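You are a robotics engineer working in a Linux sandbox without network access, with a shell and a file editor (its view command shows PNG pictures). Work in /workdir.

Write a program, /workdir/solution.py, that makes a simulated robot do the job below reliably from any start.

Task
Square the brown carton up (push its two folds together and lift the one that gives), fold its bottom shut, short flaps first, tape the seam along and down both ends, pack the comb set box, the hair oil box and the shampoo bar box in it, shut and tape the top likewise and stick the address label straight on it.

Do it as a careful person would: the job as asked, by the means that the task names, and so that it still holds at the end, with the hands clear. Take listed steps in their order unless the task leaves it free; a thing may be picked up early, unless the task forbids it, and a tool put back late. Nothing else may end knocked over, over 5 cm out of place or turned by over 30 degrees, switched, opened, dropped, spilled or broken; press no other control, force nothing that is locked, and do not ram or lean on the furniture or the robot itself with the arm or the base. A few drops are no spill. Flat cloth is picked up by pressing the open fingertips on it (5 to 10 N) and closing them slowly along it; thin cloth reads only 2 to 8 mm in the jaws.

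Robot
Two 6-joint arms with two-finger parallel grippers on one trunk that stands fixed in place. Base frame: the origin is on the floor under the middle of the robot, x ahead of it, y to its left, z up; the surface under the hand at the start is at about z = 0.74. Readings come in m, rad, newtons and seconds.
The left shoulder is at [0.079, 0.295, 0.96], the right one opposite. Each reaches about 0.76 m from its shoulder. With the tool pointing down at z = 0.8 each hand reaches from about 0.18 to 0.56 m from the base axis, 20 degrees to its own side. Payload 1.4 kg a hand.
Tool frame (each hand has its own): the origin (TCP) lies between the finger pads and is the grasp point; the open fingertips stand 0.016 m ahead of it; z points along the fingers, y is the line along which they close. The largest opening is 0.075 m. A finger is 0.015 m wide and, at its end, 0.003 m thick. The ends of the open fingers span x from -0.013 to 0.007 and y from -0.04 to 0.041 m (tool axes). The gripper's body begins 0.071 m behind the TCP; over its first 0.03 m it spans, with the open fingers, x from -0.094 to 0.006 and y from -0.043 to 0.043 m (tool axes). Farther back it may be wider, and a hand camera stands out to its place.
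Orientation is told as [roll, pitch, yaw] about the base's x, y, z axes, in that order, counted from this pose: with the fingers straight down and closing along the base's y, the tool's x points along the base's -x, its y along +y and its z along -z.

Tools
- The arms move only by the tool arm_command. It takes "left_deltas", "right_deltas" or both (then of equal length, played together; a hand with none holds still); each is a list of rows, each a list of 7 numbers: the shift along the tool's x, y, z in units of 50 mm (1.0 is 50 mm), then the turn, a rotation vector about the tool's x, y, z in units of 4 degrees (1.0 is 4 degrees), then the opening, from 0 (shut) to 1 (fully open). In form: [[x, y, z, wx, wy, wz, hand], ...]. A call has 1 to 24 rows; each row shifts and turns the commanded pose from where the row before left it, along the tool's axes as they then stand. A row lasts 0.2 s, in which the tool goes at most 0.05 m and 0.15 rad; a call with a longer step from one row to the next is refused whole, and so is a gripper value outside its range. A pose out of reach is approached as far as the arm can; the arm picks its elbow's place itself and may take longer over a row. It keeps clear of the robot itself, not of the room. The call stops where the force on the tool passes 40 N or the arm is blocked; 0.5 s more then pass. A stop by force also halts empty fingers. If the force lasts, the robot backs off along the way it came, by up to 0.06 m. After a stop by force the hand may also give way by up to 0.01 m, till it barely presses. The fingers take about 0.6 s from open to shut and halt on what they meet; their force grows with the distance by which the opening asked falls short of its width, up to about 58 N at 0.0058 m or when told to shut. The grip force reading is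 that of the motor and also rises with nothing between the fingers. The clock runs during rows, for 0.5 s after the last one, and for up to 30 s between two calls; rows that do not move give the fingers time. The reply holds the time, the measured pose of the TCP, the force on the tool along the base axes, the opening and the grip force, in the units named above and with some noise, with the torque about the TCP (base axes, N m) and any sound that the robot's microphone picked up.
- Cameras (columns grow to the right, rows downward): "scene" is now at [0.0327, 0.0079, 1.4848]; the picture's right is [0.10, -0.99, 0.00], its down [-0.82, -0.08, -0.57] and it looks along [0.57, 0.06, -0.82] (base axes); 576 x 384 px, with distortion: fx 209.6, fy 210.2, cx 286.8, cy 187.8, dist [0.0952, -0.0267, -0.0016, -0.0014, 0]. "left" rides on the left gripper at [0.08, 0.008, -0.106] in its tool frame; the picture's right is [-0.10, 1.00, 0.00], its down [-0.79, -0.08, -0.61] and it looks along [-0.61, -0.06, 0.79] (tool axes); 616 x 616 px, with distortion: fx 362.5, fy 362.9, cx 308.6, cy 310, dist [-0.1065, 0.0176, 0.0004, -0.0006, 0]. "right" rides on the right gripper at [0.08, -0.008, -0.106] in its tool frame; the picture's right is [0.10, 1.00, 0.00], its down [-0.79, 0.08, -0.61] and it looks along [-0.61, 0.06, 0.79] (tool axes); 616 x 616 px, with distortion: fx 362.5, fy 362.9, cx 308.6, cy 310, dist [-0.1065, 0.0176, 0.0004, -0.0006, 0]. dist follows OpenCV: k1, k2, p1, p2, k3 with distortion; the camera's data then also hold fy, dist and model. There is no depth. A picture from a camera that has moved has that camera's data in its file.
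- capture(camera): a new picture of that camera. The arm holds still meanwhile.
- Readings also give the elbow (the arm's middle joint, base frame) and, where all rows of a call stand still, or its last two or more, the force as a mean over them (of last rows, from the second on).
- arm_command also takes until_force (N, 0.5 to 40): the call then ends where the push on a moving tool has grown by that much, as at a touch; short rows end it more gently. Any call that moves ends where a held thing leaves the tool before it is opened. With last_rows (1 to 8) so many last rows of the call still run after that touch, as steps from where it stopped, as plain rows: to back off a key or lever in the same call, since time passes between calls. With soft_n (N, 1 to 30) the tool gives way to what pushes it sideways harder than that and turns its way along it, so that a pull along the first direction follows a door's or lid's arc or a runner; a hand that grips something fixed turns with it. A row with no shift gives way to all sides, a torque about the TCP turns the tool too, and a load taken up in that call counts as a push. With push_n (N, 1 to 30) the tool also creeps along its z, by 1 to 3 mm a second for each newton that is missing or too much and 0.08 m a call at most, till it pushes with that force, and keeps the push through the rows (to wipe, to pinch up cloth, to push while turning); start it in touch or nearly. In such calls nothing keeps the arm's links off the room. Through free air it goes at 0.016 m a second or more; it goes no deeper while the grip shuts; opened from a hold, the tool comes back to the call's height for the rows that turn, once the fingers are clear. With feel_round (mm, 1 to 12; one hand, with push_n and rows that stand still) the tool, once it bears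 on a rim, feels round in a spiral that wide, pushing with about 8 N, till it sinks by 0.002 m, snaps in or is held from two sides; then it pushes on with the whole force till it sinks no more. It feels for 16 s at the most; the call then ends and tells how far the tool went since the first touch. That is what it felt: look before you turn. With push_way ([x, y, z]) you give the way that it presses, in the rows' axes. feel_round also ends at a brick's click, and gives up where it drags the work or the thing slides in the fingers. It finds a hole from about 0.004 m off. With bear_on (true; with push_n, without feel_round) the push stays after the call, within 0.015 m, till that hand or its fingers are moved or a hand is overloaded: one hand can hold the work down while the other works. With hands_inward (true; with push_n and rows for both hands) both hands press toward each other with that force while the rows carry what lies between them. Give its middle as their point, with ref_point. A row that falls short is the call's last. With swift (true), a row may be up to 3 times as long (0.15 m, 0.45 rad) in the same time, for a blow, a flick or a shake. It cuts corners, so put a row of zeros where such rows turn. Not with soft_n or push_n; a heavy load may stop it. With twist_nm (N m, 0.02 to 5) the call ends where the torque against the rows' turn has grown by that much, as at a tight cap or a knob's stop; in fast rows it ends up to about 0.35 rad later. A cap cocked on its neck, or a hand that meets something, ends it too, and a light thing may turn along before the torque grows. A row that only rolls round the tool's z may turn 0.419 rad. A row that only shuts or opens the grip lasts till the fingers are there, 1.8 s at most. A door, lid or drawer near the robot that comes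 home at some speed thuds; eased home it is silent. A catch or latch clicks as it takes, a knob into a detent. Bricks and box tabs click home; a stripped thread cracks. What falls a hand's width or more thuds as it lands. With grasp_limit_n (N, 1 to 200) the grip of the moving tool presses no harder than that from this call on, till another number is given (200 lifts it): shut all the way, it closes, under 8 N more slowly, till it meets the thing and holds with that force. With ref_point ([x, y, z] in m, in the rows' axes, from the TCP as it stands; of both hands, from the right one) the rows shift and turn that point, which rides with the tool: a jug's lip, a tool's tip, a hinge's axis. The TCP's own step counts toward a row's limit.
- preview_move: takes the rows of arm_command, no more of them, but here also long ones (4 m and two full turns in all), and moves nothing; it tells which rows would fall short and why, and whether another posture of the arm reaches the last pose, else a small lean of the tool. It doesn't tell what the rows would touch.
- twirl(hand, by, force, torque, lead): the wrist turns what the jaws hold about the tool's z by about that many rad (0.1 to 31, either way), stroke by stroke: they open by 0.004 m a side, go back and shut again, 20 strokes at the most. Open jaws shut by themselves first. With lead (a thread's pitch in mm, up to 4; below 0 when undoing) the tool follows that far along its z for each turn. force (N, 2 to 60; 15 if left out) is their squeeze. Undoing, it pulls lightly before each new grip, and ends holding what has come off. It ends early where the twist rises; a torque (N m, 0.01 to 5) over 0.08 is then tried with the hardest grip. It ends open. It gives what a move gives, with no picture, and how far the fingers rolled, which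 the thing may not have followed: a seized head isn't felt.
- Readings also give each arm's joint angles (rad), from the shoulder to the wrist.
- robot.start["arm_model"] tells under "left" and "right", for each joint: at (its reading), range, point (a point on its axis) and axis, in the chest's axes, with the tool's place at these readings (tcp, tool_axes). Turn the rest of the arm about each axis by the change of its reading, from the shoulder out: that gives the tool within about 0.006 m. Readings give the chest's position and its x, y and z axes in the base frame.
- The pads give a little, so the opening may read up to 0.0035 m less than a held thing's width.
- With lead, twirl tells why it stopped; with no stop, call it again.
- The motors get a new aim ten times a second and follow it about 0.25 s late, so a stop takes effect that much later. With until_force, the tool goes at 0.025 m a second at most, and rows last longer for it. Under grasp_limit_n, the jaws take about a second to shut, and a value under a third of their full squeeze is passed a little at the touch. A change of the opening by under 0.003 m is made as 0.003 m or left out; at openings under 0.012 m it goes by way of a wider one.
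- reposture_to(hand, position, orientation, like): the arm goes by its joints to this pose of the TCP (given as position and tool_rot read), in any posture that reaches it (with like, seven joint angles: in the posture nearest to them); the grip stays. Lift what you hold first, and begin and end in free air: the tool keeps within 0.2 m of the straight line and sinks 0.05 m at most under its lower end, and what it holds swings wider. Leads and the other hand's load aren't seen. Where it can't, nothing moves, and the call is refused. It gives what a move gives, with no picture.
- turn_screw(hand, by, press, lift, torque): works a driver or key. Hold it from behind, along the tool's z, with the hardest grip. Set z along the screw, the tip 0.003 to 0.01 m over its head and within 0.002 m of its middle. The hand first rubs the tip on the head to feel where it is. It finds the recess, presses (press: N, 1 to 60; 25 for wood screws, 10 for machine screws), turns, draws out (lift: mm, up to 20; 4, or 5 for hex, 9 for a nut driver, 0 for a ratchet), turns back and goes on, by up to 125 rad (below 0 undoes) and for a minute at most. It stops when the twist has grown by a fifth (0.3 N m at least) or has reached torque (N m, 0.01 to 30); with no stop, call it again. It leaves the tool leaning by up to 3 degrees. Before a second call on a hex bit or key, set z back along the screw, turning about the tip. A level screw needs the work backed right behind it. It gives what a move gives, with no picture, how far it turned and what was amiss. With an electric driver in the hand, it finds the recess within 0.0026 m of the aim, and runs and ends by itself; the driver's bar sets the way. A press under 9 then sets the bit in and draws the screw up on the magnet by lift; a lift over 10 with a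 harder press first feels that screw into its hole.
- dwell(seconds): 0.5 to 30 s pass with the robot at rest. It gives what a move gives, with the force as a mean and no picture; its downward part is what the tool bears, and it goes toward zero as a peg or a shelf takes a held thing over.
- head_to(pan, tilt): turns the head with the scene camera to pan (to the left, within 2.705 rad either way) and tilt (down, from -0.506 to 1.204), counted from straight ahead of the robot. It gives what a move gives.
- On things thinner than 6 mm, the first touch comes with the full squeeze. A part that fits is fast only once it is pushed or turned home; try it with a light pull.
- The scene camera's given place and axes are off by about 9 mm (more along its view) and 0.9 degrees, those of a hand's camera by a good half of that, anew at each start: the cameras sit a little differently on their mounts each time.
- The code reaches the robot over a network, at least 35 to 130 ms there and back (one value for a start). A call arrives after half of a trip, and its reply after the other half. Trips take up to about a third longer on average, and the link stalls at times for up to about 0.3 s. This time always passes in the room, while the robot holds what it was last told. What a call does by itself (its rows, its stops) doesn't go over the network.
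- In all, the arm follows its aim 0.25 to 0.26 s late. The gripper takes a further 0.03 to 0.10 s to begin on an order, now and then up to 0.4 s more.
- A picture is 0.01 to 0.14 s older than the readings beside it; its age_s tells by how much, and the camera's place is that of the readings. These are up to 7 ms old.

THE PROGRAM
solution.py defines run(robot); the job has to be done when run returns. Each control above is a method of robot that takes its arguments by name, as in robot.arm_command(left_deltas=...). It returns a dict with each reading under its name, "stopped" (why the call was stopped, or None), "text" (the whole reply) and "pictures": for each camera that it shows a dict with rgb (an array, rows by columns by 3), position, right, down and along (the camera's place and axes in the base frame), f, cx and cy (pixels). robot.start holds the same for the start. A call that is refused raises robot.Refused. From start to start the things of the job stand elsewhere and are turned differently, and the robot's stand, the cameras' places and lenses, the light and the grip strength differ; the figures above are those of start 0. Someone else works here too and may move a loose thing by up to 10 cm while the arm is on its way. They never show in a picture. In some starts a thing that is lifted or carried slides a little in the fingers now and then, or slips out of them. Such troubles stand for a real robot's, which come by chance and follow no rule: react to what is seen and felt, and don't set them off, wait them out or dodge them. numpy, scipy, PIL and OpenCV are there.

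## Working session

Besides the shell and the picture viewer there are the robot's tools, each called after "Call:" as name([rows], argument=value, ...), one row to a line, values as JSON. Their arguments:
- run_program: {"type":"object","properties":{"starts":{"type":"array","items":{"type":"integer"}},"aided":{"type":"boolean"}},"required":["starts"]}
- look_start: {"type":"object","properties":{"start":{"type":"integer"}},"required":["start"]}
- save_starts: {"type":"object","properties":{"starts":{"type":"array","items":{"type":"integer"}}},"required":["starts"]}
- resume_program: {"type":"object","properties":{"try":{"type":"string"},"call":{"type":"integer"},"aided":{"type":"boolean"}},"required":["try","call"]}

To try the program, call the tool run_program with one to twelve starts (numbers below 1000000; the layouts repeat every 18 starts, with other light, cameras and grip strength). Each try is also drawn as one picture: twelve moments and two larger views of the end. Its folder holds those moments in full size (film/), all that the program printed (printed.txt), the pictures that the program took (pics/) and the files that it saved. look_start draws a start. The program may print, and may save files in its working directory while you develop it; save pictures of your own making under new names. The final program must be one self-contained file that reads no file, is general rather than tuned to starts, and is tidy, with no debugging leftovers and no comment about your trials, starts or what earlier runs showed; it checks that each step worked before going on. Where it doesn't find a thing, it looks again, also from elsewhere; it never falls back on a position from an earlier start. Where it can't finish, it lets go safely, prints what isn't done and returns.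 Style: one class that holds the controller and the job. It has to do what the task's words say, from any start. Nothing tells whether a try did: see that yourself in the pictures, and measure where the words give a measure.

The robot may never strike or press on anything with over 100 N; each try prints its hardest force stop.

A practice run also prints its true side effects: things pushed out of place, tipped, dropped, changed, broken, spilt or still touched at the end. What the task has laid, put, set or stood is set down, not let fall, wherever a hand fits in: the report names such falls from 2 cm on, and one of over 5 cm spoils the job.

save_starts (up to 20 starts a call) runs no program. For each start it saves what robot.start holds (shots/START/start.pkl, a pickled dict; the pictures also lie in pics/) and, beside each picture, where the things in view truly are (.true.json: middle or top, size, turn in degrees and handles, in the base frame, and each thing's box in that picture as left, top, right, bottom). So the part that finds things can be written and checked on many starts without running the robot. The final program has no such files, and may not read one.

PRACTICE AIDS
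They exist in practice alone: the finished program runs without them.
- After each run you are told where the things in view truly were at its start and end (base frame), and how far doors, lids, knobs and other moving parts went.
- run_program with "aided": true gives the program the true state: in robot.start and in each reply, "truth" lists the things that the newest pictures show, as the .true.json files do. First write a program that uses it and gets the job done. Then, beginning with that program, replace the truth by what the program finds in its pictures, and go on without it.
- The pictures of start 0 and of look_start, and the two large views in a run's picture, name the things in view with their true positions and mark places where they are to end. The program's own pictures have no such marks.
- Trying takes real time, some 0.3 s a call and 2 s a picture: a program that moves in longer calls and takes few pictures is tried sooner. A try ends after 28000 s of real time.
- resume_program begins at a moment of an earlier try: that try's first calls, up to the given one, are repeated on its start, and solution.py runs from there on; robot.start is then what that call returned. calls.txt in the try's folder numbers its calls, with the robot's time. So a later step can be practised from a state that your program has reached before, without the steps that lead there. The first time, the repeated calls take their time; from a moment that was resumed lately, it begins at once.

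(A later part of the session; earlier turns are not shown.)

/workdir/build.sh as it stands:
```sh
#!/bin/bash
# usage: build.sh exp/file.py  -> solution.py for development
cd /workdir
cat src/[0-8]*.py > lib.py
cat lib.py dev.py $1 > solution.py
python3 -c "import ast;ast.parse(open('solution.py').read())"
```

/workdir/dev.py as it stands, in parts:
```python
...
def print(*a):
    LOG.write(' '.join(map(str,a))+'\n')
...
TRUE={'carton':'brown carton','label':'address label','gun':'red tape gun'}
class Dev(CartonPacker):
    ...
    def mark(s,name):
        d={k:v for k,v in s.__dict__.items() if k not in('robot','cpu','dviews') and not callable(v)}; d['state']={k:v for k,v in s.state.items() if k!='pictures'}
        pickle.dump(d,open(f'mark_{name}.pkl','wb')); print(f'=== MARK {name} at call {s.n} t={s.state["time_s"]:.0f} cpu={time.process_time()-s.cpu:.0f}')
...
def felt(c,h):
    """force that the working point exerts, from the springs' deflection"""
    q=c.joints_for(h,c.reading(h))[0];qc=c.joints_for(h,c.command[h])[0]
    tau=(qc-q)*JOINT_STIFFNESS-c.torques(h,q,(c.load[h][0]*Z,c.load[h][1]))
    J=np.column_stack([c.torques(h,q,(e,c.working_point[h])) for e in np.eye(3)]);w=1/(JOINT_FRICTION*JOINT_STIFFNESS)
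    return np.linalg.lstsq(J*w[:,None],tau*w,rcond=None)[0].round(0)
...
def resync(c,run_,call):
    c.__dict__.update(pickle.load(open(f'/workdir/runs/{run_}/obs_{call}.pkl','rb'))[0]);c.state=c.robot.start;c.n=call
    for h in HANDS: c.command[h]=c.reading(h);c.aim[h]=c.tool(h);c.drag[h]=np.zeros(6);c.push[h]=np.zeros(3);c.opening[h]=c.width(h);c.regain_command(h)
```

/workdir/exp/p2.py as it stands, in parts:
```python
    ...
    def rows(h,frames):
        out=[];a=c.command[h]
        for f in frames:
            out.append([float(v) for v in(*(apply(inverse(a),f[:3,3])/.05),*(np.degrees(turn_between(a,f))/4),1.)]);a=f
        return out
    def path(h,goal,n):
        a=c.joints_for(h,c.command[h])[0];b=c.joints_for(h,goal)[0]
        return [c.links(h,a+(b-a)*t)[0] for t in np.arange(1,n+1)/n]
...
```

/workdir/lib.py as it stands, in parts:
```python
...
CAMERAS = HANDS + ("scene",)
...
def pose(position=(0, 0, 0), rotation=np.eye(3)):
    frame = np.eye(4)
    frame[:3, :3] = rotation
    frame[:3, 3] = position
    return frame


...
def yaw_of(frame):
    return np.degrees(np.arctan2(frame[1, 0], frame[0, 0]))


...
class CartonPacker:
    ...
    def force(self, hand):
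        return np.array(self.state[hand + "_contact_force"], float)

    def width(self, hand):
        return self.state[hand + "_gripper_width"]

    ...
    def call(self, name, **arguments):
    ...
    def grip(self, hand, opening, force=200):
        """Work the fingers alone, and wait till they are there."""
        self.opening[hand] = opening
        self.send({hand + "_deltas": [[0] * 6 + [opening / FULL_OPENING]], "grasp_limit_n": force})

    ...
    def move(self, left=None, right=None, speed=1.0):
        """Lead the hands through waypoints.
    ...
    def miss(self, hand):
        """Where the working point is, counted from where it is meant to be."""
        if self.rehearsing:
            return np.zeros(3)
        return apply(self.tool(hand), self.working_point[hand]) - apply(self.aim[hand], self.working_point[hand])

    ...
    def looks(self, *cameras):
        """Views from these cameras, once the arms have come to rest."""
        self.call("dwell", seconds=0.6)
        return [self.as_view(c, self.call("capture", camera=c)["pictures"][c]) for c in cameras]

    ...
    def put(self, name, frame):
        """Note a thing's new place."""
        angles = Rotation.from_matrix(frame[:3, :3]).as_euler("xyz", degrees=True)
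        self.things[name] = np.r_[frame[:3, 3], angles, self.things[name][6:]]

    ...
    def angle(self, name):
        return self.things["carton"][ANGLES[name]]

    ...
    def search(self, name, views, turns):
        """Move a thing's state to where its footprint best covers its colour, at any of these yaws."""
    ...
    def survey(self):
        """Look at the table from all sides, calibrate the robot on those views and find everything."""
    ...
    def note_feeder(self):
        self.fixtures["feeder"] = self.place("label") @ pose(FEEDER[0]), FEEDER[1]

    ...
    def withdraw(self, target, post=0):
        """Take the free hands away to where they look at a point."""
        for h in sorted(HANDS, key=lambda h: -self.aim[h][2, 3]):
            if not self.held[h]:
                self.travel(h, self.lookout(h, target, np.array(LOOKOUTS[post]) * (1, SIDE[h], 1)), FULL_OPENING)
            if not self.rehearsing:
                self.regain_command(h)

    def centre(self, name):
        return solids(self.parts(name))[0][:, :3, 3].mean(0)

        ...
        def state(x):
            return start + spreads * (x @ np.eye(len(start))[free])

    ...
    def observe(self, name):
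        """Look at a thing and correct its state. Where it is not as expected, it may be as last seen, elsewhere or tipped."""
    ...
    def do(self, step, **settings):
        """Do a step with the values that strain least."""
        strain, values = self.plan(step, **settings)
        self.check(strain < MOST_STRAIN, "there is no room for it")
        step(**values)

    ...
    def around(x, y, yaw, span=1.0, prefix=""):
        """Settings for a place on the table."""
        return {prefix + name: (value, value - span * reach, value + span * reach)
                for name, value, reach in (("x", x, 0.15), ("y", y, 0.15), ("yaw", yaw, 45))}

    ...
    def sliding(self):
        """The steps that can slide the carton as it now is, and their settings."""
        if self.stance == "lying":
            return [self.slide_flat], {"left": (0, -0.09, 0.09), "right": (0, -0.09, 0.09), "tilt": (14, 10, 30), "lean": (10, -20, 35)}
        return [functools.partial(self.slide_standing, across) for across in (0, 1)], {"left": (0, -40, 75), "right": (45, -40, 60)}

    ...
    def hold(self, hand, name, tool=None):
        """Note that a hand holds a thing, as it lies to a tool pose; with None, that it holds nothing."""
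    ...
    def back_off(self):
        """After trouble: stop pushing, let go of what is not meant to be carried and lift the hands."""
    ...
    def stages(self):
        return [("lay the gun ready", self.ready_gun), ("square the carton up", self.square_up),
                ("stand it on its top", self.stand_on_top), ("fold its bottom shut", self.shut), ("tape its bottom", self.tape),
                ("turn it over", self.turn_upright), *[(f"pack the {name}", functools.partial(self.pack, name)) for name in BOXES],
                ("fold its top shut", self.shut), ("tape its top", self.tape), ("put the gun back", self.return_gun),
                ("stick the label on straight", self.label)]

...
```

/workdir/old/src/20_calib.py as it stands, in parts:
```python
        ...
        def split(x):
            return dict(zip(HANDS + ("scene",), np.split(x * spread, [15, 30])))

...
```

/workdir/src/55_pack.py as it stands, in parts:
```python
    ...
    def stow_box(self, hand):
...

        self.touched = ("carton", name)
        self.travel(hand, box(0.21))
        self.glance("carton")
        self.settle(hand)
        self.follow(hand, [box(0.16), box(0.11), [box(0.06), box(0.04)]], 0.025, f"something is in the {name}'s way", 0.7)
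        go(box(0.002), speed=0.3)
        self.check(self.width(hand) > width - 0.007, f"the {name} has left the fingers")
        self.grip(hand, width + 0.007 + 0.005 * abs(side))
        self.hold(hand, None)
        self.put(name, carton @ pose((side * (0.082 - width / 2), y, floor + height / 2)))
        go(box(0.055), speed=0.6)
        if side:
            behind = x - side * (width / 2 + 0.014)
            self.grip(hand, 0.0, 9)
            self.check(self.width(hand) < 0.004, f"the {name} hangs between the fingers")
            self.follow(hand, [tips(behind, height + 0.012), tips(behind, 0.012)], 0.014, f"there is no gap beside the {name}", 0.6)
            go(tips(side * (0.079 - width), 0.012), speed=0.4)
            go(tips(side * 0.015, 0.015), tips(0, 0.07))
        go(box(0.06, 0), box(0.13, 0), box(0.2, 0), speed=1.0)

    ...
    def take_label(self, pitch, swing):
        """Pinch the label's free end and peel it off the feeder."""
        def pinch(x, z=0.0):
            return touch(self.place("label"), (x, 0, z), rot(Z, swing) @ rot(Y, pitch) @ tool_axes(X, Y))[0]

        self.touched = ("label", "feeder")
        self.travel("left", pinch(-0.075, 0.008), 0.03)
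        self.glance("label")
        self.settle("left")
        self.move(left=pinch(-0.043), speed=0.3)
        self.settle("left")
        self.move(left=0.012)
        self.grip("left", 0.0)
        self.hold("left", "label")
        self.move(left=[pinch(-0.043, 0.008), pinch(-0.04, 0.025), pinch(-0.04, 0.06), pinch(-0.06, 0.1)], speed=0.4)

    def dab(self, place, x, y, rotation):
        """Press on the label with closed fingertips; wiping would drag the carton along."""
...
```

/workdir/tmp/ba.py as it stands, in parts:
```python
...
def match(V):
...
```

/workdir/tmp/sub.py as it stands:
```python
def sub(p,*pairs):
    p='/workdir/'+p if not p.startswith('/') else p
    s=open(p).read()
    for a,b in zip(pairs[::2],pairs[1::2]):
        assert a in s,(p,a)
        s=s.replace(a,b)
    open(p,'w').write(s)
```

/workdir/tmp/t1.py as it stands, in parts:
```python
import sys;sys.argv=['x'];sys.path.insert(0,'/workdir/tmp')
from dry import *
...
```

```bash
cd /workdir && cat > tmp/pins.py <<'E'
import sys,re,glob
for f in sorted(glob.glob('/workdir/runs/*/log.txt')):
    if int(f.split('/')[3][:3])<76: continue
    L=open(f).read().split('\n')
    for i,l in enumerate(L):
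        if ' DO ' in l and 'open_up' in l:
            seg=[]
            for m in L[i+1:]:
                if ' DO ' in m or 'SEE' in m: break
                seg.append(m)
            pr=[re.search(r'miss \[([^]]*)\]',s)[1].split() for s in seg if 'press+1' in s]
            if not pr: continue
            W=re.search(r'W=(-?\d+)',m);g=[re.search(r'off (\[[^]]*\])',s) for s in seg if 'glance' in s]
            v=dict(re.findall(r'(\w+)=(\S+)',l));rest=[s for s in seg[max(k for k,s in enumerate(seg) if 'press+1' in s)+1:]][:2]
            print(f.split('/')[3],v.get('pitch'),v.get('swing'),v.get('pin'),'W',W and W[1],'off',g and g[0] and g[0][1],'press',' '.join(p[0]+'/'+p[2] for p in pr).replace('.',''),*[re.search(r'F (\[[^]]*\])',s)[1].replace('.','') for s in rest if 'F [' in s])
E
python3 tmp/pins.py | tail -75
```

```text
076_start18 48 10 None W 90 off [-3.  1.] press -3/1 -4/3 [ 3  3 -5] [ 1  2 -2]
076_start19 47.4 9.24 None W 88 off [-3.  2.] press -4/-2 -4/1 [ 4  4 -6] [ 1  2 -1]
076_start20 48 10 None W 90 off [ 1. -1.] press -3/-2 -3/1 [ 1  3 -2] [-0  2 -2]
076_start21 47.4 9.24 None W 92 off [-1. -1.] press -3/0 -1/3 [  6   6 -11] [ 0  2 -2]
076_start23 57.7 22.2 None W 92 off [-2.  4.] press -2/1 -3/3 [ 4  4 -7] [ 1  2 -3]
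076_start24 48 10 None W 91 off [-0.  4.] press -4/-0 -4/3 [-0  1 -0] [ 1  2 -3]
076_start25 47.4 9.24 None W 90 off [-3.  3.] press -3/1 -3/3 [ 3  4 -5] [ 1  3 -3]
076_start26 59.8 3.37 None W 91 off [-4. -0.] press -5/-2 -4/0 [ 2  4 -5] [ 0  3 -2]
076_start27 47.4 9.24 None W 90 off [-2. -1.] press -4/-2 -4/1 [ 5  5 -8] [ 0  2 -2]
076_start28 61 35 None W 93 off [-2.  0.] press -4/3 -3/6 [ 4  4 -7] [ 1  2 -1]
076_start29 48 4.4 None W 90 off [1. 1.] press -5/-3 -3/-0 [ 2  2 -3] [ 1  2 -2]
076_start31 61 30 None W 94 off [-3. -1.] press -3/1 -5/4 [ 2  3 -4] [ 0  2 -2]
078_start30 49.1 9.95 None W 91 off [-1.  4.] press -4/0 -3/2 [  6   6 -11] [ 1  2 -2]
078_start32 47.6 11.2 None W 91 off [-3. -1.] press -2/1 -2/4 [ 10   6 -14] [ 1  2 -2]
078_start33 54.2 13.7 None W 91 off [-1.  1.] press -5/-1 -4/2 [ 3  4 -7] [ 0  2 -1]
078_start34 48.3 10.5 None W 92 off [-1.  1.] press -4/-1 -4/2 [ 16   6 -27] [ 1  2 -1]
078_start36 49.1 10.2 None W 92 off [-4. -0.] press -3/1 -4/3 [ 1  2 -2] [ 0  2 -2]
078_start37 47.7 11.2 None W 91 off [-3.  4.] press -4/-1 -3/2 [ 6  5 -8] [ 1  2 -2]
078_start38 47.4 9.24 None W 91 off [-1.  2.] press -3/-2 -3/1 [ 3  4 -5] [ 1  2 -2]
078_start39 47.4 9.24 None W 92 off [-3.  1.] press -2/0 -2/3 [ 6  6 -9] [ 0  1 -1]
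078_start41 58.7 22.5 None W 91 off [-2.  3.] press -2/2 -3/4 [ 5  4 -9] [ 1  2 -2]
078_start42 48 10 None W 92 off [-1.  4.] press -3/-1 -1/9 -1/10 -3/2 [ 1  2 -3] [ 0  2 -2]
078_start44 61 2.22 None W 90 off [-1. -2.] press -5/-2 -4/0 [ 2  4 -5] [-1  1 -0]
078_start49 61 0 None W 94 off [-5.  1.] press -5/-1 -1/8 -1/8 -3/1 [ 0  1 -0] [ 0  2 -2]
088_start20 48.3 7 None W 94 off [-1.  1.] press -4/-2 -3/1 [ 4  4 -6] [ 0  2 -1]
088_start21 47.4 9.24 None W 90 off [-1. -0.] press -3/0 -1/3 [  6   6 -10] [ 0  2 -2]
088_start23 59.2 10.6 None W 91 off [-2.  4.] press -3/-0 -4/3 [ 1  2 -2] [ 1  2 -3]
088_start24 48 10 None W 90 off [-1.  4.] press -3/0 -4/3 [ 1  1 -0] [ 0  2 -2]
088_start25 47.8 13 None W 92 off [-1.  3.] press -3/1 -3/3 [ 1  2 -2] [-0  2 -0]
088_start26 61 3.58 None W 90 off [-4. -0.] press -5/-1 -4/1 [ 0  2 -2] [-0  2 -1]
088_start27 50.3 9.07 None W 91 off [-4.  1.] press -4/-1 -3/1 [ 1  2 -3] [ 0  2 -1]
088_start29 47.9 9.95 None W 91 off [1. 2.] press -4/-2 -4/1 [ 2  2 -3] [ 1  3 -3]
088_start43 50.2 9.63 None W 91 off [-4.  3.] press -2/0 -3/3 [ 5  5 -7] [ 1  3 -3]
088_start46 61 35 None W 92 off [-4.  1.] press -3/3 -2/5 [ 5  5 -9] [ 1  2 -2]
088_start48 49.1 9.95 None W 89 off [-2.  2.] press -4/-0 -2/2 [  7   6 -11] [ 1  2 -2]
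088_start51 53 13.1 None W 91 off [-0.  0.] press -5/-2 -3/1 [  5   6 -11] [ 0  2 -2]
089_start109 52.2 5.08 -0.0196 W 40 off [-2.  2.] press -4/-2 -4/1 [ 4  4 -8] [ 1  2 -2]
089_start110 48 10 -0.02 W 94 off [-2.  3.] press -3/-2 -4/1 [ 1  2 -2] [ 1  3 -3]
089_start111 46.1 9.52 -0.0195 W 92 off [-2. -0.] press -1/1 -1/3 [  5   6 -10] [ 0  2 -1]
089_start115 53.1 5.32 -0.021 W 90 off [-1.  1.] press -3/1 -3/3 [ 1  2 -3] [ 0  3 -3]
089_start116 60.4 7.15 -0.021 W 90 off [-2. -2.] press -4/-2 -4/1 [ 3  4 -5] [ 0  2 -2]
089_start118 61 4.63 -0.00961 W 90 off [-3. -2.] press -5/-1 -5/2 [ 2  3 -4] [ 1  3 -3]
089_start120 48.6 11.2 -0.0193 W 91 off [-0.  2.] press -3/0 -2/3 [ 4  5 -8] [ 0  2 -2]
089_start121 61 34.2 0.0248 W 94 off [-4.  2.] press -5/1 -4/3 [ 12   6 -17] [ 1  2 -2]
089_start122 48 9.61 -0.0193 W 90 off [-2. -2.] press -3/1 -2/4 [  8   7 -14] [ 1  2 -2]
089_start125 60.3 34.5 0.00964 W 4 off [-1.  2.] press 1/7 -0/10 [ 2  2 -3] [ 0  0 -1]
089_start143 61 35 0.007 W 4 off [-2.  0.] press 1/6 0/9 [ 3  1 -6] [ 0  0 -1]
090_start125 60.4 34.8 0.00904 W None off [-2.  2.] press -1/7 -0/9 [ 2  2 -2] [1 3 1]
091_start125 60.4 35 0.00687 W None off [-1.  2.] press 1/7 -2/2 [ 2  2 -2] [ 1  3 -0]
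092_start125 60.1 35 0.00672 W None off [-2.  2.] press 1/7 -1/1 [ 2  3 -4] [ 2  3 -1]
093_start125 60.8 35 0.00603 W None off [-2.  2.] press 1/7 1/1 [ 2  3 -4]
100_start125 50.2 26.7 -0.0128 W 6 off [-2.  1.] press -1/5 -2/1 [ 1  3 -3] [ 2  5 -1]
100_start125 52.4 35 -0.00605 W 5 off [-2.  2.] press 0/7 -3/-0 [ 2  5 -5] [ 2  4 -1]
100_start125 52.8 22 0.00457 W 6 off [-1.  2.] press -1/5 -4/1 [ 2  4 -4] [ 2  5 -1]
101_start126 48.4 5.08 -0.0204 W 91 off [-2. -1.] press -3/0 -3/1 [ 1  2 -1] [-0  2 -1]
101_start127 48.3 6.44 -0.0203 W 91 off [-2.  3.] press -4/-1 -3/1 [ 2  3 -4] [ 0  2 -2]
101_start161 50.3 15.4 -0.0169 W 2 off [-2.  1.] press -2/3 -4/1 [ 3  3 -5] [ 1  1 -2]
101_start161 48.9 5.57 -0.021 W 93 off [-2.  1.] press -1/2 -3/8 -2/8 -4/1 [ 3  3 -3] [ 1  2 -1]
101_start179 49.6 14.4 -0.0184 W 91 off [-1.  0.] press -1/4 -4/1 [ 3  3 -4] [ 1  2 -1]
103_start130 46.6 6.66 -0.0204 W 91 off [-0. -1.] press -5/-3 -2/0 [ 2  2 -4] [ 0  2 -2]
103_start197 48.2 21.3 -0.0176 W None off [-1. -1.] press -0/4 -4/0 [ 2  3 -4] [ 0  1 -2]
103_start197 49.7 11.2 -0.0197 W 91 off [-0. -1.] press -2/3 -4/1 [ 2  3 -4] [ 1  3 -1]
105_start128 50.1 3.95 -0.021 W 90 off [-1.  3.] press -3/-2 -2/1 [ 1  2 -2] [ 0  2 -2]
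105_start129 47.5 6.25 -0.0176 W 91 off [-2. -3.] press -3/0 -3/1 [  5   7 -11] [ 0  2 -0]
105_start131 55.6 33.5 -0.0176 W 90 off [-2.  2.] press -2/1 -0/2 [ 1  2 -2] [ 1  2 -2]
105_start132 48 8 -0.02 W 4 off [-1.  5.] press -1/0 -3/0 [ 1  3 -3] [ 1  1 -2]
105_start132 48 8 -0.02 W 91 off [0. 5.] press -3/1 -3/1 [ 0  1 -0] [ 0  2 -1]
105_start135 47.5 7.09 -0.021 W 88 off [-1. -1.] press -4/-2 -3/1 [ 1  1 -0] [ 0  2 -2]
105_start137 48 8.16 -0.021 W 92 off [ 1. -2.] press -4/-2 -4/1 [ 4  4 -7] [ 1  2 -2]
105_start141 53.9 17.6 -0.0175 W 91 off [-2.  2.] press -4/-1 -4/1 [ 2  4 -6] [ 0  2 -1]
105_start142 49 2.21 -0.019 W 90 off [-2.  1.] press -3/-1 -3/1 [ 3  3 -7] [ 0  2 -3]
105_start148 47.3 27.4 -0.00721 W 92 off [-1. -2.] press -4/0 -2/1 [ 2  2 -4] [ 1  2 -2]
108_start226 61 -15 -0.0162 W 2 off [-1.  2.] press -2/1 -3/1 [ 1  2 -2] [ 0  0 -1]
108_start226 61 -15 -0.021 W 2 off [-2.  2.] press -2/1 -3/1 [ 0  1 -1] [ 1  1 -2]
```

```bash
cd /workdir && cat > exp/x.py <<'E'
RESUME='108_start226 0'
def experiment(c):
    resync(c,'108_start226',181);c.last_seen['carton']=(c.stance,c.things['carton'])
    def tell(w):
        c.call('capture',camera='scene');t=c.truth['brown carton'];print('   TRUE',w,t['centre'],t['yaw'],[v['now'] for n,v in c.truth.items() if n.endswith('left wall')],'left',(c.miss('left')*1e3).round(1),felt(c,'left'),'right',(c.miss('right')*1e3).round(1))
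    play=c.play
    def p(rows):
        if 'left' not in rows and c.push['left'].any() and len(rows['right'])>10:
            play({'right':rows['right'][:3]});tell('3 rows');play({'right':rows['right'][3:6]});tell('6 rows');rows={'right':rows['right'][6:]}
        play(rows)
        if c.push['left'].any(): tell('')
    c.play=p
    S={"along": (-0.04, -0.045, 0.05), "tilt": (25, 15, 30), "lean": (25, -10, 40), "pitch": (48, 44, 61), "swing": (8, -15, 35),"pin": (-0.02, -0.021, 0.03), "slant": (10, 9, 32)}
    for sw in (-15,0):
        S['swing']=(8,sw,35)
        if sw==0: c.do(c.slide_flat,**c.sliding()[1],**c.around(.449,-.039,0,.04));c.observe('carton')
        c.do(functools.partial(c.open_up,133),**S);c.observe('carton')
        if c.angle('corner')>50: break
E
./build.sh exp/x.py
```

```text
(no output)
```

Call:
resume_program(try="108_start226", call=181, aided=true)

```text
start 226: the program ran to its end; ended at 336 s after 45 calls; force stops 0; side effects: post carton left bottom is still touched; picture: runs/109_start226/film.png
truly, at the start (base frame, m): brown carton middle [0.337, -0.001, 0.742], turned -95.0 degrees; comb set box middle [0.232, 0.249, 0.753], turned 87.0 degrees; brown carton inside top [0.293, 0.003, 0.828], turned -95.0 degrees; hair oil box middle [0.345, 0.321, 0.76], turned 55.0 degrees; shampoo bar box middle [0.377, 0.18, 0.756], turned -90.0 degrees; address label middle [0.501, 0.229, 0.815], turned -91.0 degrees; brown carton front bottom flap middle [0.244, 0.007, 0.742], turned to 0.0 degrees (shut 90.0, open 0.0); brown carton left bottom flap middle [0.251, 0.042, 0.749], turned to 0.0 degrees (shut 90.0, open 0.0); brown carton left wall middle [0.34, 0.034, 0.749], turned to 2.0 degrees (shut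 90.0, open 0.0); brown carton back bottom flap middle [0.229, -0.162, 0.752], turned to 0.0 degrees (shut 90.0, open 0.0); brown carton back wall middle [0.323, -0.17, 0.752], turned to 178.0 degrees (shut 90.0, open 0.0); brown carton left top flap middle [0.43, 0.026, 0.749], turned to 0.0 degrees (shut 90.0, open 0.0); brown carton front top flap middle [0.431, -0.009, 0.742], turned to 0.0 degrees (shut 90.0, open 0.0); brown carton back top flap middle [0.416, -0.178, 0.752], turned to 0.0 degrees (shut 90.0, open 0.0); label feeder middle [0.527, 0.229, 0.777], turned -91.0 degrees; red tape gun middle [0.386, -0.396, 0.769], turned 28.0 degrees
truly, at the end (base frame, m): brown carton middle [0.455, -0.036, 0.742], turned -92.0 degrees; comb set box middle [0.232, 0.249, 0.753], turned 87.0 degrees; brown carton inside top [0.41, -0.034, 0.829], turned -92.0 degrees; hair oil box middle [0.345, 0.321, 0.76], turned 55.0 degrees; shampoo bar box middle [0.377, 0.18, 0.756], turned -90.0 degrees; address label middle [0.501, 0.229, 0.815], turned -91.0 degrees; brown carton front bottom flap middle [0.361, -0.032, 0.742], turned to -0.0 degrees (shut 90.0, open 0.0); brown carton left bottom flap middle [0.366, 0.003, 0.748], turned to 0.4 degrees (shut 90.0, open 0.0); brown carton right wall middle [0.447, -0.241, 0.745], turned to 2.0 degrees (shut 90.0, open 0.0); brown carton right bottom flap middle [0.357, -0.237, 0.745], turned to -0.0 degrees (shut 90.0, open 0.0); brown carton back wall middle [0.448, -0.206, 0.752], turned to 178.0 degrees (shut 90.0, open 0.0); brown carton back bottom flap middle [0.354, -0.202, 0.752], turned to 0.0 degrees (shut 90.0, open 0.0); brown carton right top flap middle [0.537, -0.244, 0.745], turned to -0.0 degrees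 (shut 90.0, open 0.0); brown carton left wall middle [0.456, -0.001, 0.749], turned to 2.0 degrees (shut 90.0, open 0.0); brown carton back top flap middle [0.542, -0.209, 0.752], turned to 0.0 degrees (shut 90.0, open 0.0); red tape gun middle [0.296, -0.523, 0.769], turned 46.0 degrees
truly, parts that move: brown carton front bottom flap turns from 90 (shut) to 0 (open) degrees: 0 at the start, 0 to 0.1 on the way, -0 at the end; brown carton left bottom flap turns from 90 (shut) to 0 (open) degrees: 0 at the start, 0 to 0.4 on the way, 0.4 at the end; brown carton left wall turns from 90 (shut) to 0 (open) degrees: 2 at the start, 2 to 2 on the way, 2 at the end; brown carton back bottom flap turns from 90 (shut) to 0 (open) degrees: 0 at the start, 0 to 0 on the way, 0 at the end; brown carton back wall turns from 90 (shut) to 0 (open) degrees: 178 at the start, 178 to 178 on the way, 178 at the end; brown carton left top flap turns from 90 (shut) to 0 (open) degrees: 0 at the start, 0 to 0 on the way, 0 at the end; brown carton front top flap turns from 90 (shut) to 0 (open) degrees: 0 at the start, 0 to 0 on the way, -0 at the end; brown carton back top flap turns from 90 (shut) to 0 (open) degrees: 0 at the start, 0 to 0 on the way, 0 at the end
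```

```bash
cd /workdir; d=$(ls -d runs/*_start226 | tail -1); cut -c1-200 $d/log.txt | grep -v slide_flat+ | head -90
```

```text
 DO #181 open_up(133,) 0.23 along=-0.0325 tilt=25.2 lean=11.6 pitch=61 swing=-15 pin=-0.0162 slant=11 
       .#182 p+3 l miss [-5. -6.  1.] F [ 2. -0. -1.] w 0
       .#183 p+3 r miss [ 0. -1.  2.] F [ 0.  0. -0.] w 75
    glance #187 p3 carton q [0.7] [ 0.45  -0.038] -0.3 [2. 0. 0. 0. 0.] TRUE W=2  off [-1.  2.] 0.7 tilt 0
       .#188 p+3 l miss [-2. -6.  2.] F [ 2.  1. -1.] w 0 r miss [-3.  1.  1.] F [ 0.  0. -1.] w 75
       .#193 p+3 l miss [-4. -1.  1.] F [  3.   0. -10.] w 0
   TRUE  [0.451, -0.04, 0.742] -91.0 [2.0] left [-4.3 -1.2  0.8] [  3.   0. -10.] right [ 0.9 -0.1  0.4]
       .#195 p+3 l miss [-2.  2. -3.] F [ 1. -0.  0.] w 0
       .#200 p+3 l miss [-1. -9.  7.] F [ 3.  1. -2.] w 0
       .#201 p+3 l miss [ -3. -10.   9.] F [  4.   0. -11.] w 0
   TRUE  [0.452, -0.04, 0.742] -91.0 [2.0] left [ -3.  -10.2   9. ] [  4.   0. -11.] right [ 1.2 -0.1  0.7]
       .#203 p+3 l miss [-2. -5.  2.] F [ 1.  0. -1.] w 0
       .#208 p+3 l miss [-2. -8.  5.] F [ 2.  1. -2.] w 0
       .#209 p+3 l miss [-3. -9.  9.] F [  4.   0. -11.] w 0
   TRUE  [0.453, -0.039, 0.742] -91.0 [2.0] left [-3.5 -9.4  9.2] [  4.   0. -11.] right [ 1.5 -0.2  0.9]
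       .#211 p+3 l miss [ 5. -9.  8.] F [-0.  0. -2.] w 0
       .#216 p+3 l miss [-2. -4.  8.] F [ 3. -0. -5.] w 0
       .#217 p+3 l miss [-4. -5.  9.] F [  4.  -0. -12.] w 0
   TRUE  [0.455, -0.037, 0.742] -92.0 [2.0] left [-3.8 -5.1  9.3] [  4.  -0. -12.] right [ 1.8 -0.2  1.2]
       .#219 p+3 l miss [ 2. -5.  5.] F [ 0. -0. -1.] w 0
       .#224 p+3 l miss [-3. -5.  4.] F [ 2.  0. -3.] w 0
       .#225 p+3 l miss [-5. -5.  9.] F [  4.  -0. -12.] w 0
   TRUE  [0.455, -0.036, 0.742] -92.0 [2.0] left [-5.  -5.5  9.2] [  4.  -0. -12.] right [2.1 0.  1.6]
FAILED the lower layer is not under the finger
```

```bash
cd /workdir && sed -i 's/"swing": (8, -15, 35)/"swing": (8, 0, 35)/' src/60_job.py && python3 - <<'E'
import re,glob,collections,numpy as np
D=collections.defaultdict(list)
for f in sorted(glob.glob('/workdir/runs/*/log.txt')):
    if int(f.split('/')[3][:3])<76: continue
    L=open(f).read().split('\n')
    for i,l in enumerate(L):
        m=re.match(r' DO #\d+ (\w+)(\(.*?\))? ([\d.]+) (.*)',l)
        if not m or float(m[3])>8: continue
        bad=False
        for s in L[i+1:]:
            if ' DO ' in s: break
            bad|='Trouble' in s and 'has been moved' not in s and 'left the tool' not in s
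        for k,v in re.findall(r'(?:^| )(\w+)=([-\d.e]+)(?= |$)',m[4]):
            if k not in('x','y','yaw','to_x','to_y','to_yaw'): D[m[1],k].append((float(v),bad))
for k in sorted(D):
    a=np.array(D[k]);g=a[a[:,1]==0,0];b=a[a[:,1]==1,0]
    if len(g): print(k,len(g),np.round(np.percentile(g,[0,5,50,95,100]),3),'bad',len(b),np.round(np.sort(b),2)[[0,len(b)//2,-1]] if len(b) else '')
E
```

```text
('above', 'along') 25 [0.03  0.03  0.032 0.044 0.044] bad 10 [0.03 0.04 0.04]
('above', 'lean') 25 [16.  16.  17.7 21.8 22.7] bad 10 [16.  17.7 18.2]
('aside', 'along') 5 [-0.015 -0.015 -0.008 -0.007 -0.007] bad 1 [-0.01 -0.01 -0.01]
('aside', 'lean') 5 [12.   12.14 12.7  20.84 22.8 ] bad 1 [15.4 15.4 15.4]
('aside', 'tilt') 5 [-2.33  -2.13  -0.88   8.948 10.1  ] bad 1 [2.84 2.84 2.84]
('bend_flap', 'along') 201 [0.01 0.01 0.01 0.01 0.01] bad 11 [0.01 0.01 0.02]
('bend_flap', 'tilt') 201 [28. 28. 28. 28. 28.] bad 11 [28. 28. 34.]
('draw_gun', 'by') 1 [0.13 0.13 0.13 0.13 0.13] bad 0 
('draw_gun', 'heading') 1 [-16.5 -16.5 -16.5 -16.5 -16.5] bad 0 
('draw_gun', 'pitch') 1 [45. 45. 45. 45. 45.] bad 0 
('drawn', 'along') 12 [-0.015 -0.01   0.     0.004  0.005] bad 2 [-0.02 -0.02 -0.02]
('drawn', 'by') 12 [0.02  0.027 0.05  0.05  0.05 ] bad 2 [0.02 0.02 0.02]
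('drawn', 'lean') 12 [15.8  15.91 17.   21.69 22.9 ] bad 2 [21.9 22.9 22.9]
('drawn', 'pitch') 12 [ 41.8   42.46  45.05 130.45 131.  ] bad 2 [128. 128. 128.]
('drawn', 'tilt') 12 [-4.19  -2.155  0.116  7.281 13.1  ] bad 2 [10.3 11.3 11.3]
('flip_gun', 'first') 2 [ 0.    0.75  7.5  14.25 15.  ] bad 0 
('flip_gun', 'last') 1 [30. 30. 30. 30. 30.] bad 0 
('lay', 'tilt') 55 [-1.67   0.     0.     0.351 18.1  ] bad 0 
('move_gun', 'lean') 14 [-9.14   0.051  5.    23.435 32.6  ] bad 0 
('move_gun', 'tilt') 1 [0. 0. 0. 0. 0.] bad 0 
('moved', 'first') 3 [ 3.76   4.244  8.6   14.72  15.4  ] bad 1 [14.8 14.8 14.8]
('moved', 'last') 1 [33.6 33.6 33.6 33.6 33.6] bad 0 
('moved', 'lean') 73 [-25.  -19.3  13.   36.9  55. ] bad 4 [15.3 34.1 39.6]
('moved', 'lift_tilt') 53 [-25.    -14.952   0.      4.054  13.   ] bad 2 [-0.87 -0.18 -0.18]
('moved', 'tilt') 56 [-23.     -3.805   0.      6.998   9.37 ] bad 4 [-25.    -0.52  21.6 ]
('open_up', 'along') 73 [-0.07  -0.043 -0.029  0.025  0.05 ] bad 2 [-0.06 -0.05 -0.05]
('open_up', 'lean') 73 [-16.8    -2.244  25.     28.     28.9  ] bad 2 [-15.  21.  21.]
('open_up', 'pin') 37 [-0.021 -0.021 -0.018  0.009  0.025] bad 2 [-0.02 -0.01 -0.01]
('open_up', 'pitch') 73 [46.1 47.4 49.1 61.  61. ] bad 2 [50.2 52.2 52.2]
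('open_up', 'slant') 16 [ 9.     9.    10.15  17.175 19.5  ] bad 0 
('open_up', 'swing') 73 [-15.      1.326   9.95   35.     35.   ] bad 2 [ 5.08 26.7  26.7 ]
('open_up', 'tilt') 73 [10.   17.82 25.   28.02 31.7 ] bad 2 [20.  29.7 29.7]
('press_label', 'heading') 17 [40. 40. 40. 40. 40.] bad 0 
('press_label', 'lean') 17 [20. 20. 20. 20. 20.] bad 0 
('shut_far', 'lean') 99 [14.5 14.8 15.  16.  16.7] bad 0 
('shut_far', 'tilt') 99 [39.4 41.1 56.  70.  80.7] bad 0 
('shut_near', 'swing') 16 [0.    0.    0.    4.142 7.24 ] bad 1 [0. 0. 0.]
('shut_near', 'tilt') 102 [75.6 76.  76.  76.  85. ] bad 2 [76. 76. 76.]
('slide_flat', 'along') 32 [-0.087 -0.065  0.     0.072  0.083] bad 0 
('slide_flat', 'lean') 54 [-0.964  2.722 10.3   32.315 34.2  ] bad 1 [26.2 26.2 26.2]
('slide_flat', 'left') 22 [-0.09  -0.09  -0.049  0.     0.073] bad 1 [-0.09 -0.09 -0.09]
('slide_flat', 'right') 22 [-0.09  -0.08   0.003  0.09   0.09 ] bad 1 [0.09 0.09 0.09]
('slide_flat', 'tilt') 54 [10.   10.   13.15 14.   14.  ] bad 1 [13.1 13.1 13.1]
('slide_standing', 'left') 206 [-25.6   -15.875   0.      2.78   53.9  ] bad 0 
('slide_standing', 'right') 206 [17.7  26.45 51.85 60.   60.  ] bad 0 
('stand_up', 'swing') 59 [28.2  30.   30.   30.08 52.9 ] bad 0 
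('take_gun', 'tilt') 55 [-19.2   -12.48    0.      0.567  10.8  ] bad 0 
('tape_seam', 'midway') 110 [-0.045 -0.045 -0.045 -0.045 -0.045] bad 17 [-0.04 -0.04 -0.04]
('tape_seam', 'slope') 110 [89. 89. 89. 89. 89.] bad 17 [89. 89. 89.]
('turn', 'lean') 24 [-8.6   -7.239  4.98   6.64   8.09 ] bad 0 
('turn_flat', 'turn') 3 [18.3  18.97 25.   25.   25.  ] bad 0 
('whole', 'along') 148 [-0.015 -0.015  0.001  0.011  0.015] bad 21 [-0.    0.    0.02]
('whole', 'heading') 17 [40.   40.   40.   41.82 49.1 ] bad 0 
('whole', 'lean') 165 [ 6.   14.1  17.1  22.48 24.  ] bad 21 [15.3 19.5 21.7]
('whole', 'pitch') 33 [25.   25.   25.   26.28 27.7 ] bad 1 [25.1 25.1 25.1]
('whole', 'swing') 33 [0.    0.    0.    1.572 1.68 ] bad 1 [3.13 3.13 3.13]
('whole', 'tilt') 148 [-9.09  -3.639  0.     7.081 15.   ] bad 21 [-3.24  0.    5.37]
```

```bash
cd /workdir && python3 - <<'E'
import sys;sys.path.insert(0,'/workdir/tmp')
from sub import sub
sub('/workdir/src/55_pack.py','''        self.grip(hand, width + 0.007 + 0.005 * abs(side))
        self.hold(hand, None)
        self.put(name, carton @ pose((side * (0.082 - width / 2), y, floor + height / 2)))
''','''        self.hold(hand, None)
        self.put(name, carton @ pose((side * (0.082 - width / 2), y, floor + height / 2)))
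        self.grip(hand, width + 0.007 + 0.005 * abs(side))
''','''        self.move(left=0.012)
        self.grip("left", 0.0)
        self.hold("left", "label")
''','''        self.hold("left", "label")
        self.move(left=0.012)
        self.grip("left", 0.0)
''')
E
cat > exp/x.py <<'E'
def experiment(c):
    c.survey();c.mark(0)
    if abs(yaw_of(c.table_corner))>20:
        c.observe('label');c.note_feeder()
        call=c.call
        def cl(name,**k):
            r=call(name,**k)
            if name=='arm_command' and not c.rehearsing: print('      ',c.n,c.force('left'),c.width('left'),c.state['left_joint angles'])
            return r
        c.call=cl
        try: c.do(c.take_label,pitch=(25,18,40),swing=(0,-50,50))
        except Failed as e: print(e);c.back_off()
        c.withdraw(c.centre('carton'));c.looks(*CAMERAS)
        return
    for i,(what,st) in enumerate(c.stages()):
        if i<(2 if c.things['gun'][5]>15 and i<=2 and c.gun_home is None or getattr(c,'short',0) else 99): 
            if i==0: c.short=c.things['gun'][5]>15
            st();c.stage=i+1;c.mark(i+1)
E
./build.sh exp/x.py
```

```text
(no output)
```

Call:
run_program(starts=[226,229,233], aided=true)

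```text
start 226: the program ran to its end; ended at 270 s after 152 calls; force stops 0; side effects: none; picture: runs/110_start226/film.png
truly, at the start (base frame, m): brown carton middle [0.337, -0.001, 0.742], turned -95.0 degrees; comb set box middle [0.232, 0.249, 0.753], turned 87.0 degrees; brown carton inside top [0.293, 0.003, 0.828], turned -95.0 degrees; hair oil box middle [0.345, 0.321, 0.76], turned 55.0 degrees; shampoo bar box middle [0.377, 0.18, 0.756], turned -90.0 degrees; address label middle [0.501, 0.229, 0.815], turned -91.0 degrees; brown carton front bottom flap middle [0.244, 0.007, 0.742], turned to 0.0 degrees (shut 90.0, open 0.0); brown carton left bottom flap middle [0.251, 0.042, 0.749], turned to 0.0 degrees (shut 90.0, open 0.0); brown carton left wall middle [0.34, 0.034, 0.749], turned to 2.0 degrees (shut 90.0, open 0.0); brown carton back bottom flap middle [0.229, -0.162, 0.752], turned to 0.0 degrees (shut 90.0, open 0.0); brown carton back wall middle [0.323, -0.17, 0.752], turned to 178.0 degrees (shut 90.0, open 0.0); brown carton left top flap middle [0.43, 0.026, 0.749], turned to 0.0 degrees (shut 90.0, open 0.0); brown carton front top flap middle [0.431, -0.009, 0.742], turned to 0.0 degrees (shut 90.0, open 0.0); brown carton back top flap middle [0.416, -0.178, 0.752], turned to 0.0 degrees (shut 90.0, open 0.0); label feeder middle [0.527, 0.229, 0.777], turned -91.0 degrees; red tape gun middle [0.386, -0.396, 0.769], turned 28.0 degrees
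truly, at the end (base frame, m): brown carton middle [0.456, -0.034, 0.742], turned -91.0 degrees; comb set box middle [0.232, 0.249, 0.753], turned 87.0 degrees; hair oil box middle [0.345, 0.321, 0.76], turned 55.0 degrees; shampoo bar box middle [0.377, 0.18, 0.756], turned -90.0 degrees; address label middle [0.501, 0.229, 0.815], turned -91.0 degrees; brown carton right bottom flap middle [0.363, -0.155, 0.828], turned to 0.0 degrees (shut 90.0, open 0.0); brown carton back bottom flap middle [0.362, -0.036, 0.915], turned to 0.0 degrees (shut 90.0, open 0.0); brown carton left bottom flap middle [0.369, 0.088, 0.829], turned to 0.2 degrees (shut 90.0, open 0.0); brown carton right wall middle [0.453, -0.157, 0.829], turned to 88.5 degrees (shut 90.0, open 0.0); brown carton back wall middle [0.456, -0.038, 0.915], turned to 91.5 degrees (shut 90.0, open 0.0); brown carton left wall middle [0.459, 0.086, 0.829], turned to 88.5 degrees (shut 90.0, open 0.0); red tape gun middle [0.288, -0.528, 0.769], turned 45.0 degrees; brown carton right top flap middle [0.543, -0.16, 0.828], turned to 0.0 degrees (shut 90.0, open 0.0); brown carton front bottom flap middle [0.362, -0.031, 0.742], turned to 0.1 degrees (shut 90.0, open 0.0); label feeder middle [0.527, 0.229, 0.777], turned -91.0 degrees; brown carton back top flap middle [0.55, -0.04, 0.915], turned to 0.0 degrees (shut 90.0, open 0.0)
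truly, parts that move: brown carton front bottom flap turns from 90 (shut) to 0 (open) degrees: 0 at the start, 0 to 0.2 on the way, 0.1 at the end; brown carton left bottom flap turns from 90 (shut) to 0 (open) degrees: 0 at the start, 0 to 0.2 on the way, 0.2 at the end; brown carton left wall turns from 90 (shut) to 0 (open) degrees: 2 at the start, 2 to 132.8 on the way, 88.5 at the end; brown carton back bottom flap turns from 90 (shut) to 0 (open) degrees: 0 at the start, 0 to 0 on the way, 0 at the end; brown carton back wall turns from 90 (shut) to 0 (open) degrees: 178 at the start, 47.2 to 178 on the way, 91.5 at the end; brown carton left top flap turns from 90 (shut) to 0 (open) degrees: 0 at the start, 0 to 0 on the way, -0 at the end; brown carton front top flap turns from 90 (shut) to 0 (open) degrees: 0 at the start, 0 to 0 on the way, 0 at the end; brown carton back top flap turns from 90 (shut) to 0 (open) degrees: 0 at the start, 0 to 0 on the way, 0 at the end

start 229: the program ran to its end; ended at 2119 s after 1320 calls; force stops 0; side effects: none; picture: runs/110_start229/film.png
truly, at the start (base frame, m): brown carton middle [0.305, -0.059, 0.742], turned -91.0 degrees; comb set box middle [0.201, 0.193, 0.753], turned -96.0 degrees; brown carton inside top [0.26, -0.058, 0.828], turned -91.0 degrees; hair oil box middle [0.281, 0.167, 0.76], turned -84.0 degrees; shampoo bar box middle [0.355, 0.201, 0.756], turned -85.0 degrees; address label middle [0.46, 0.175, 0.815], turned -67.0 degrees; brown carton left wall middle [0.306, -0.024, 0.749], turned to 2.0 degrees (shut 90.0, open 0.0); label feeder middle [0.484, 0.185, 0.777], turned -67.0 degrees; brown carton front top flap middle [0.399, -0.061, 0.742], turned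 to 0.0 degrees (shut 90.0, open 0.0); brown carton back wall middle [0.301, -0.229, 0.752], turned to 178.0 degrees (shut 90.0, open 0.0); brown carton left top flap middle [0.395, -0.026, 0.749], turned to 0.0 degrees (shut 90.0, open 0.0); brown carton front bottom flap middle [0.211, -0.057, 0.742], turned to 0.0 degrees (shut 90.0, open 0.0); brown carton left bottom flap middle [0.216, -0.022, 0.749], turned to 0.0 degrees (shut 90.0, open 0.0); brown carton back top flap middle [0.395, -0.231, 0.752], turned to 0.0 degrees (shut 90.0, open 0.0); brown carton back bottom flap middle [0.207, -0.227, 0.752], turned to 0.0 degrees (shut 90.0, open 0.0); red tape gun middle [0.331, -0.431, 0.769], turned -1.0 degrees
truly, at the end (base frame, m): brown carton middle [0.481, -0.014, 0.792], turned -44.0 degrees; address label middle [0.444, -0.06, 0.845], turned -138.0 degrees; brown carton back top flap middle [0.396, -0.113, 0.843], turned to 90.2 degrees (shut 90.0, open 0.0); brown carton back wall middle [0.366, -0.144, 0.792], turned to 92.3 degrees (shut 90.0, open 0.0); brown carton left top flap middle [0.368, -0.024, 0.834], turned to 96.6 degrees (shut 90.0, open 0.0); brown carton right top flap middle [0.48, -0.135, 0.839], turned to 89.9 degrees (shut 90.0, open 0.0); red tape gun middle [0.33, -0.448, 0.769], turned 2.0 degrees; brown carton front top flap middle [0.451, -0.045, 0.843], turned to 90.2 degrees (shut 90.0, open 0.0); brown carton left wall middle [0.335, 0.004, 0.792], turned to 87.7 degrees (shut 90.0, open 0.0); brown carton back bottom flap middle [0.396, -0.113, 0.742], turned to 90.0 degrees (shut 90.0, open 0.0); label feeder middle [0.48, 0.188, 0.777], turned -69.0 degrees; brown carton right wall middle [0.512, -0.163, 0.792],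 turned to 87.7 degrees (shut 90.0, open 0.0)
truly, parts that move: brown carton left wall turns from 90 (shut) to 0 (open) degrees: 2 at the start, 2 to 135 on the way, 87.7 at the end; brown carton front top flap turns from 90 (shut) to 0 (open) degrees: 0 at the start, -8.5 to 90.2 on the way, 90.2 at the end; brown carton back wall turns from 90 (shut) to 0 (open) degrees: 178 at the start, 45 to 178 on the way, 92.3 at the end; brown carton left top flap turns from 90 (shut) to 0 (open) degrees: 0 at the start, -1.5 to 159.8 on the way, 96.6 at the end; brown carton front bottom flap turns from 90 (shut) to 0 (open) degrees: 0 at the start, 0 to 90.6 on the way, 90 at the end; brown carton left bottom flap turns from 90 (shut) to 0 (open) degrees: 0 at the start, 0 to 162.1 on the way, 89.7 at the end; brown carton back top flap turns from 90 (shut) to 0 (open) degrees: 0 at the start, -0.5 to 90.3 on the way, 90.2 at the end; brown carton back bottom flap turns from 90 (shut) to 0 (open) degrees: 0 at the start, -11.8 to 90.1 on the way, 90 at the end

start 233: the program ran to its end; ended at 111 s after 86 calls; force stops 0; side effects: post label is still touched; picture: runs/110_start233/film.png
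truly, at the start (base frame, m): brown carton middle [0.388, -0.263, 0.742], turned -122.0 degrees; comb set box middle [0.536, 0.074, 0.753], turned -146.0 degrees; brown carton inside top [0.351, -0.239, 0.828], turned -122.0 degrees; hair oil box middle [0.519, -0.074, 0.76], turned -131.0 degrees; shampoo bar box middle [0.552, -0.155, 0.756], turned -151.0 degrees; address label middle [0.675, -0.161, 0.815], turned -138.0 degrees; brown carton front bottom flap middle [0.309, -0.213, 0.742], turned to 0.0 degrees (shut 90.0, open 0.0); brown carton left bottom flap middle [0.331, -0.185, 0.749], turned to 0.0 degrees (shut 90.0, open 0.0); brown carton left wall middle [0.407, -0.233, 0.749], turned to 2.0 degrees (shut 90.0, open 0.0); brown carton back bottom flap middle [0.218, -0.356, 0.752], turned to 0.0 degrees (shut 90.0, open 0.0); brown carton back wall middle [0.297, -0.407, 0.752], turned to 178.0 degrees (shut 90.0, open 0.0); brown carton front top flap middle [0.468, -0.313, 0.742], turned to 0.0 degrees (shut 90.0, open 0.0); brown carton left top flap middle [0.483, -0.282, 0.749], turned to 0.0 degrees (shut 90.0, open 0.0); brown carton back top flap middle [0.377, -0.457, 0.752], turned to 0.0 degrees (shut 90.0, open 0.0); red tape gun middle [0.113, -0.566, 0.769], turned -34.0 degrees; label feeder middle [0.692, -0.18, 0.777], turned -138.0 degrees
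truly, at the end (base frame, m): brown carton middle [0.388, -0.263, 0.742], turned -122.0 degrees; comb set box middle [0.536, 0.074, 0.753], turned -146.0 degrees; brown carton inside top [0.351, -0.239, 0.828], turned -122.0 degrees; hair oil box middle [0.519, -0.074, 0.76], turned -131.0 degrees; shampoo bar box middle [0.552, -0.155, 0.756], turned -151.0 degrees; address label middle [0.65, -0.143, 0.877], turned -140.0 degrees; label feeder middle [0.693, -0.18, 0.777], turned -138.0 degrees; brown carton back bottom flap middle [0.218, -0.356, 0.752], turned to 0.0 degrees (shut 90.0, open 0.0); brown carton left top flap middle [0.483, -0.282, 0.749], turned to 0.0 degrees (shut 90.0, open 0.0); brown carton back wall middle [0.297, -0.407, 0.752], turned to 178.0 degrees (shut 90.0, open 0.0); brown carton left wall middle [0.407, -0.233, 0.749], turned to 2.0 degrees (shut 90.0, open 0.0); brown carton front top flap middle [0.468, -0.313, 0.742], turned to 0.0 degrees (shut 90.0, open 0.0); brown carton front bottom flap middle [0.309, -0.213, 0.742], turned to 0.0 degrees (shut 90.0, open 0.0); brown carton left bottom flap middle [0.331, -0.185, 0.749], turned to 0.0 degrees (shut 90.0, open 0.0); brown carton back top flap middle [0.377, -0.457, 0.752], turned to 0.0 degrees (shut 90.0, open 0.0); red tape gun middle [0.113, -0.566, 0.769], turned -34.0 degrees
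truly, parts that move: brown carton front bottom flap turns from 90 (shut) to 0 (open) degrees: 0 at the start, 0 to 0 on the way, 0 at the end; brown carton left bottom flap turns from 90 (shut) to 0 (open) degrees: 0 at the start, 0 to 0 on the way, 0 at the end; brown carton left wall turns from 90 (shut) to 0 (open) degrees: 2 at the start, 2 to 2 on the way, 2 at the end; brown carton back bottom flap turns from 90 (shut) to 0 (open) degrees: 0 at the start, 0 to 0 on the way, 0 at the end; brown carton back wall turns from 90 (shut) to 0 (open) degrees: 178 at the start, 178 to 178 on the way, 178 at the end; brown carton front top flap turns from 90 (shut) to 0 (open) degrees: 0 at the start, 0 to 0 on the way, 0 at the end; brown carton left top flap turns from 90 (shut) to 0 (open) degrees: 0 at the start, 0 to 0 on the way, 0 at the end; brown carton back top flap turns from 90 (shut) to 0 (open) degrees: 0 at the start, 0 to 0 on the way, 0 at the end
```

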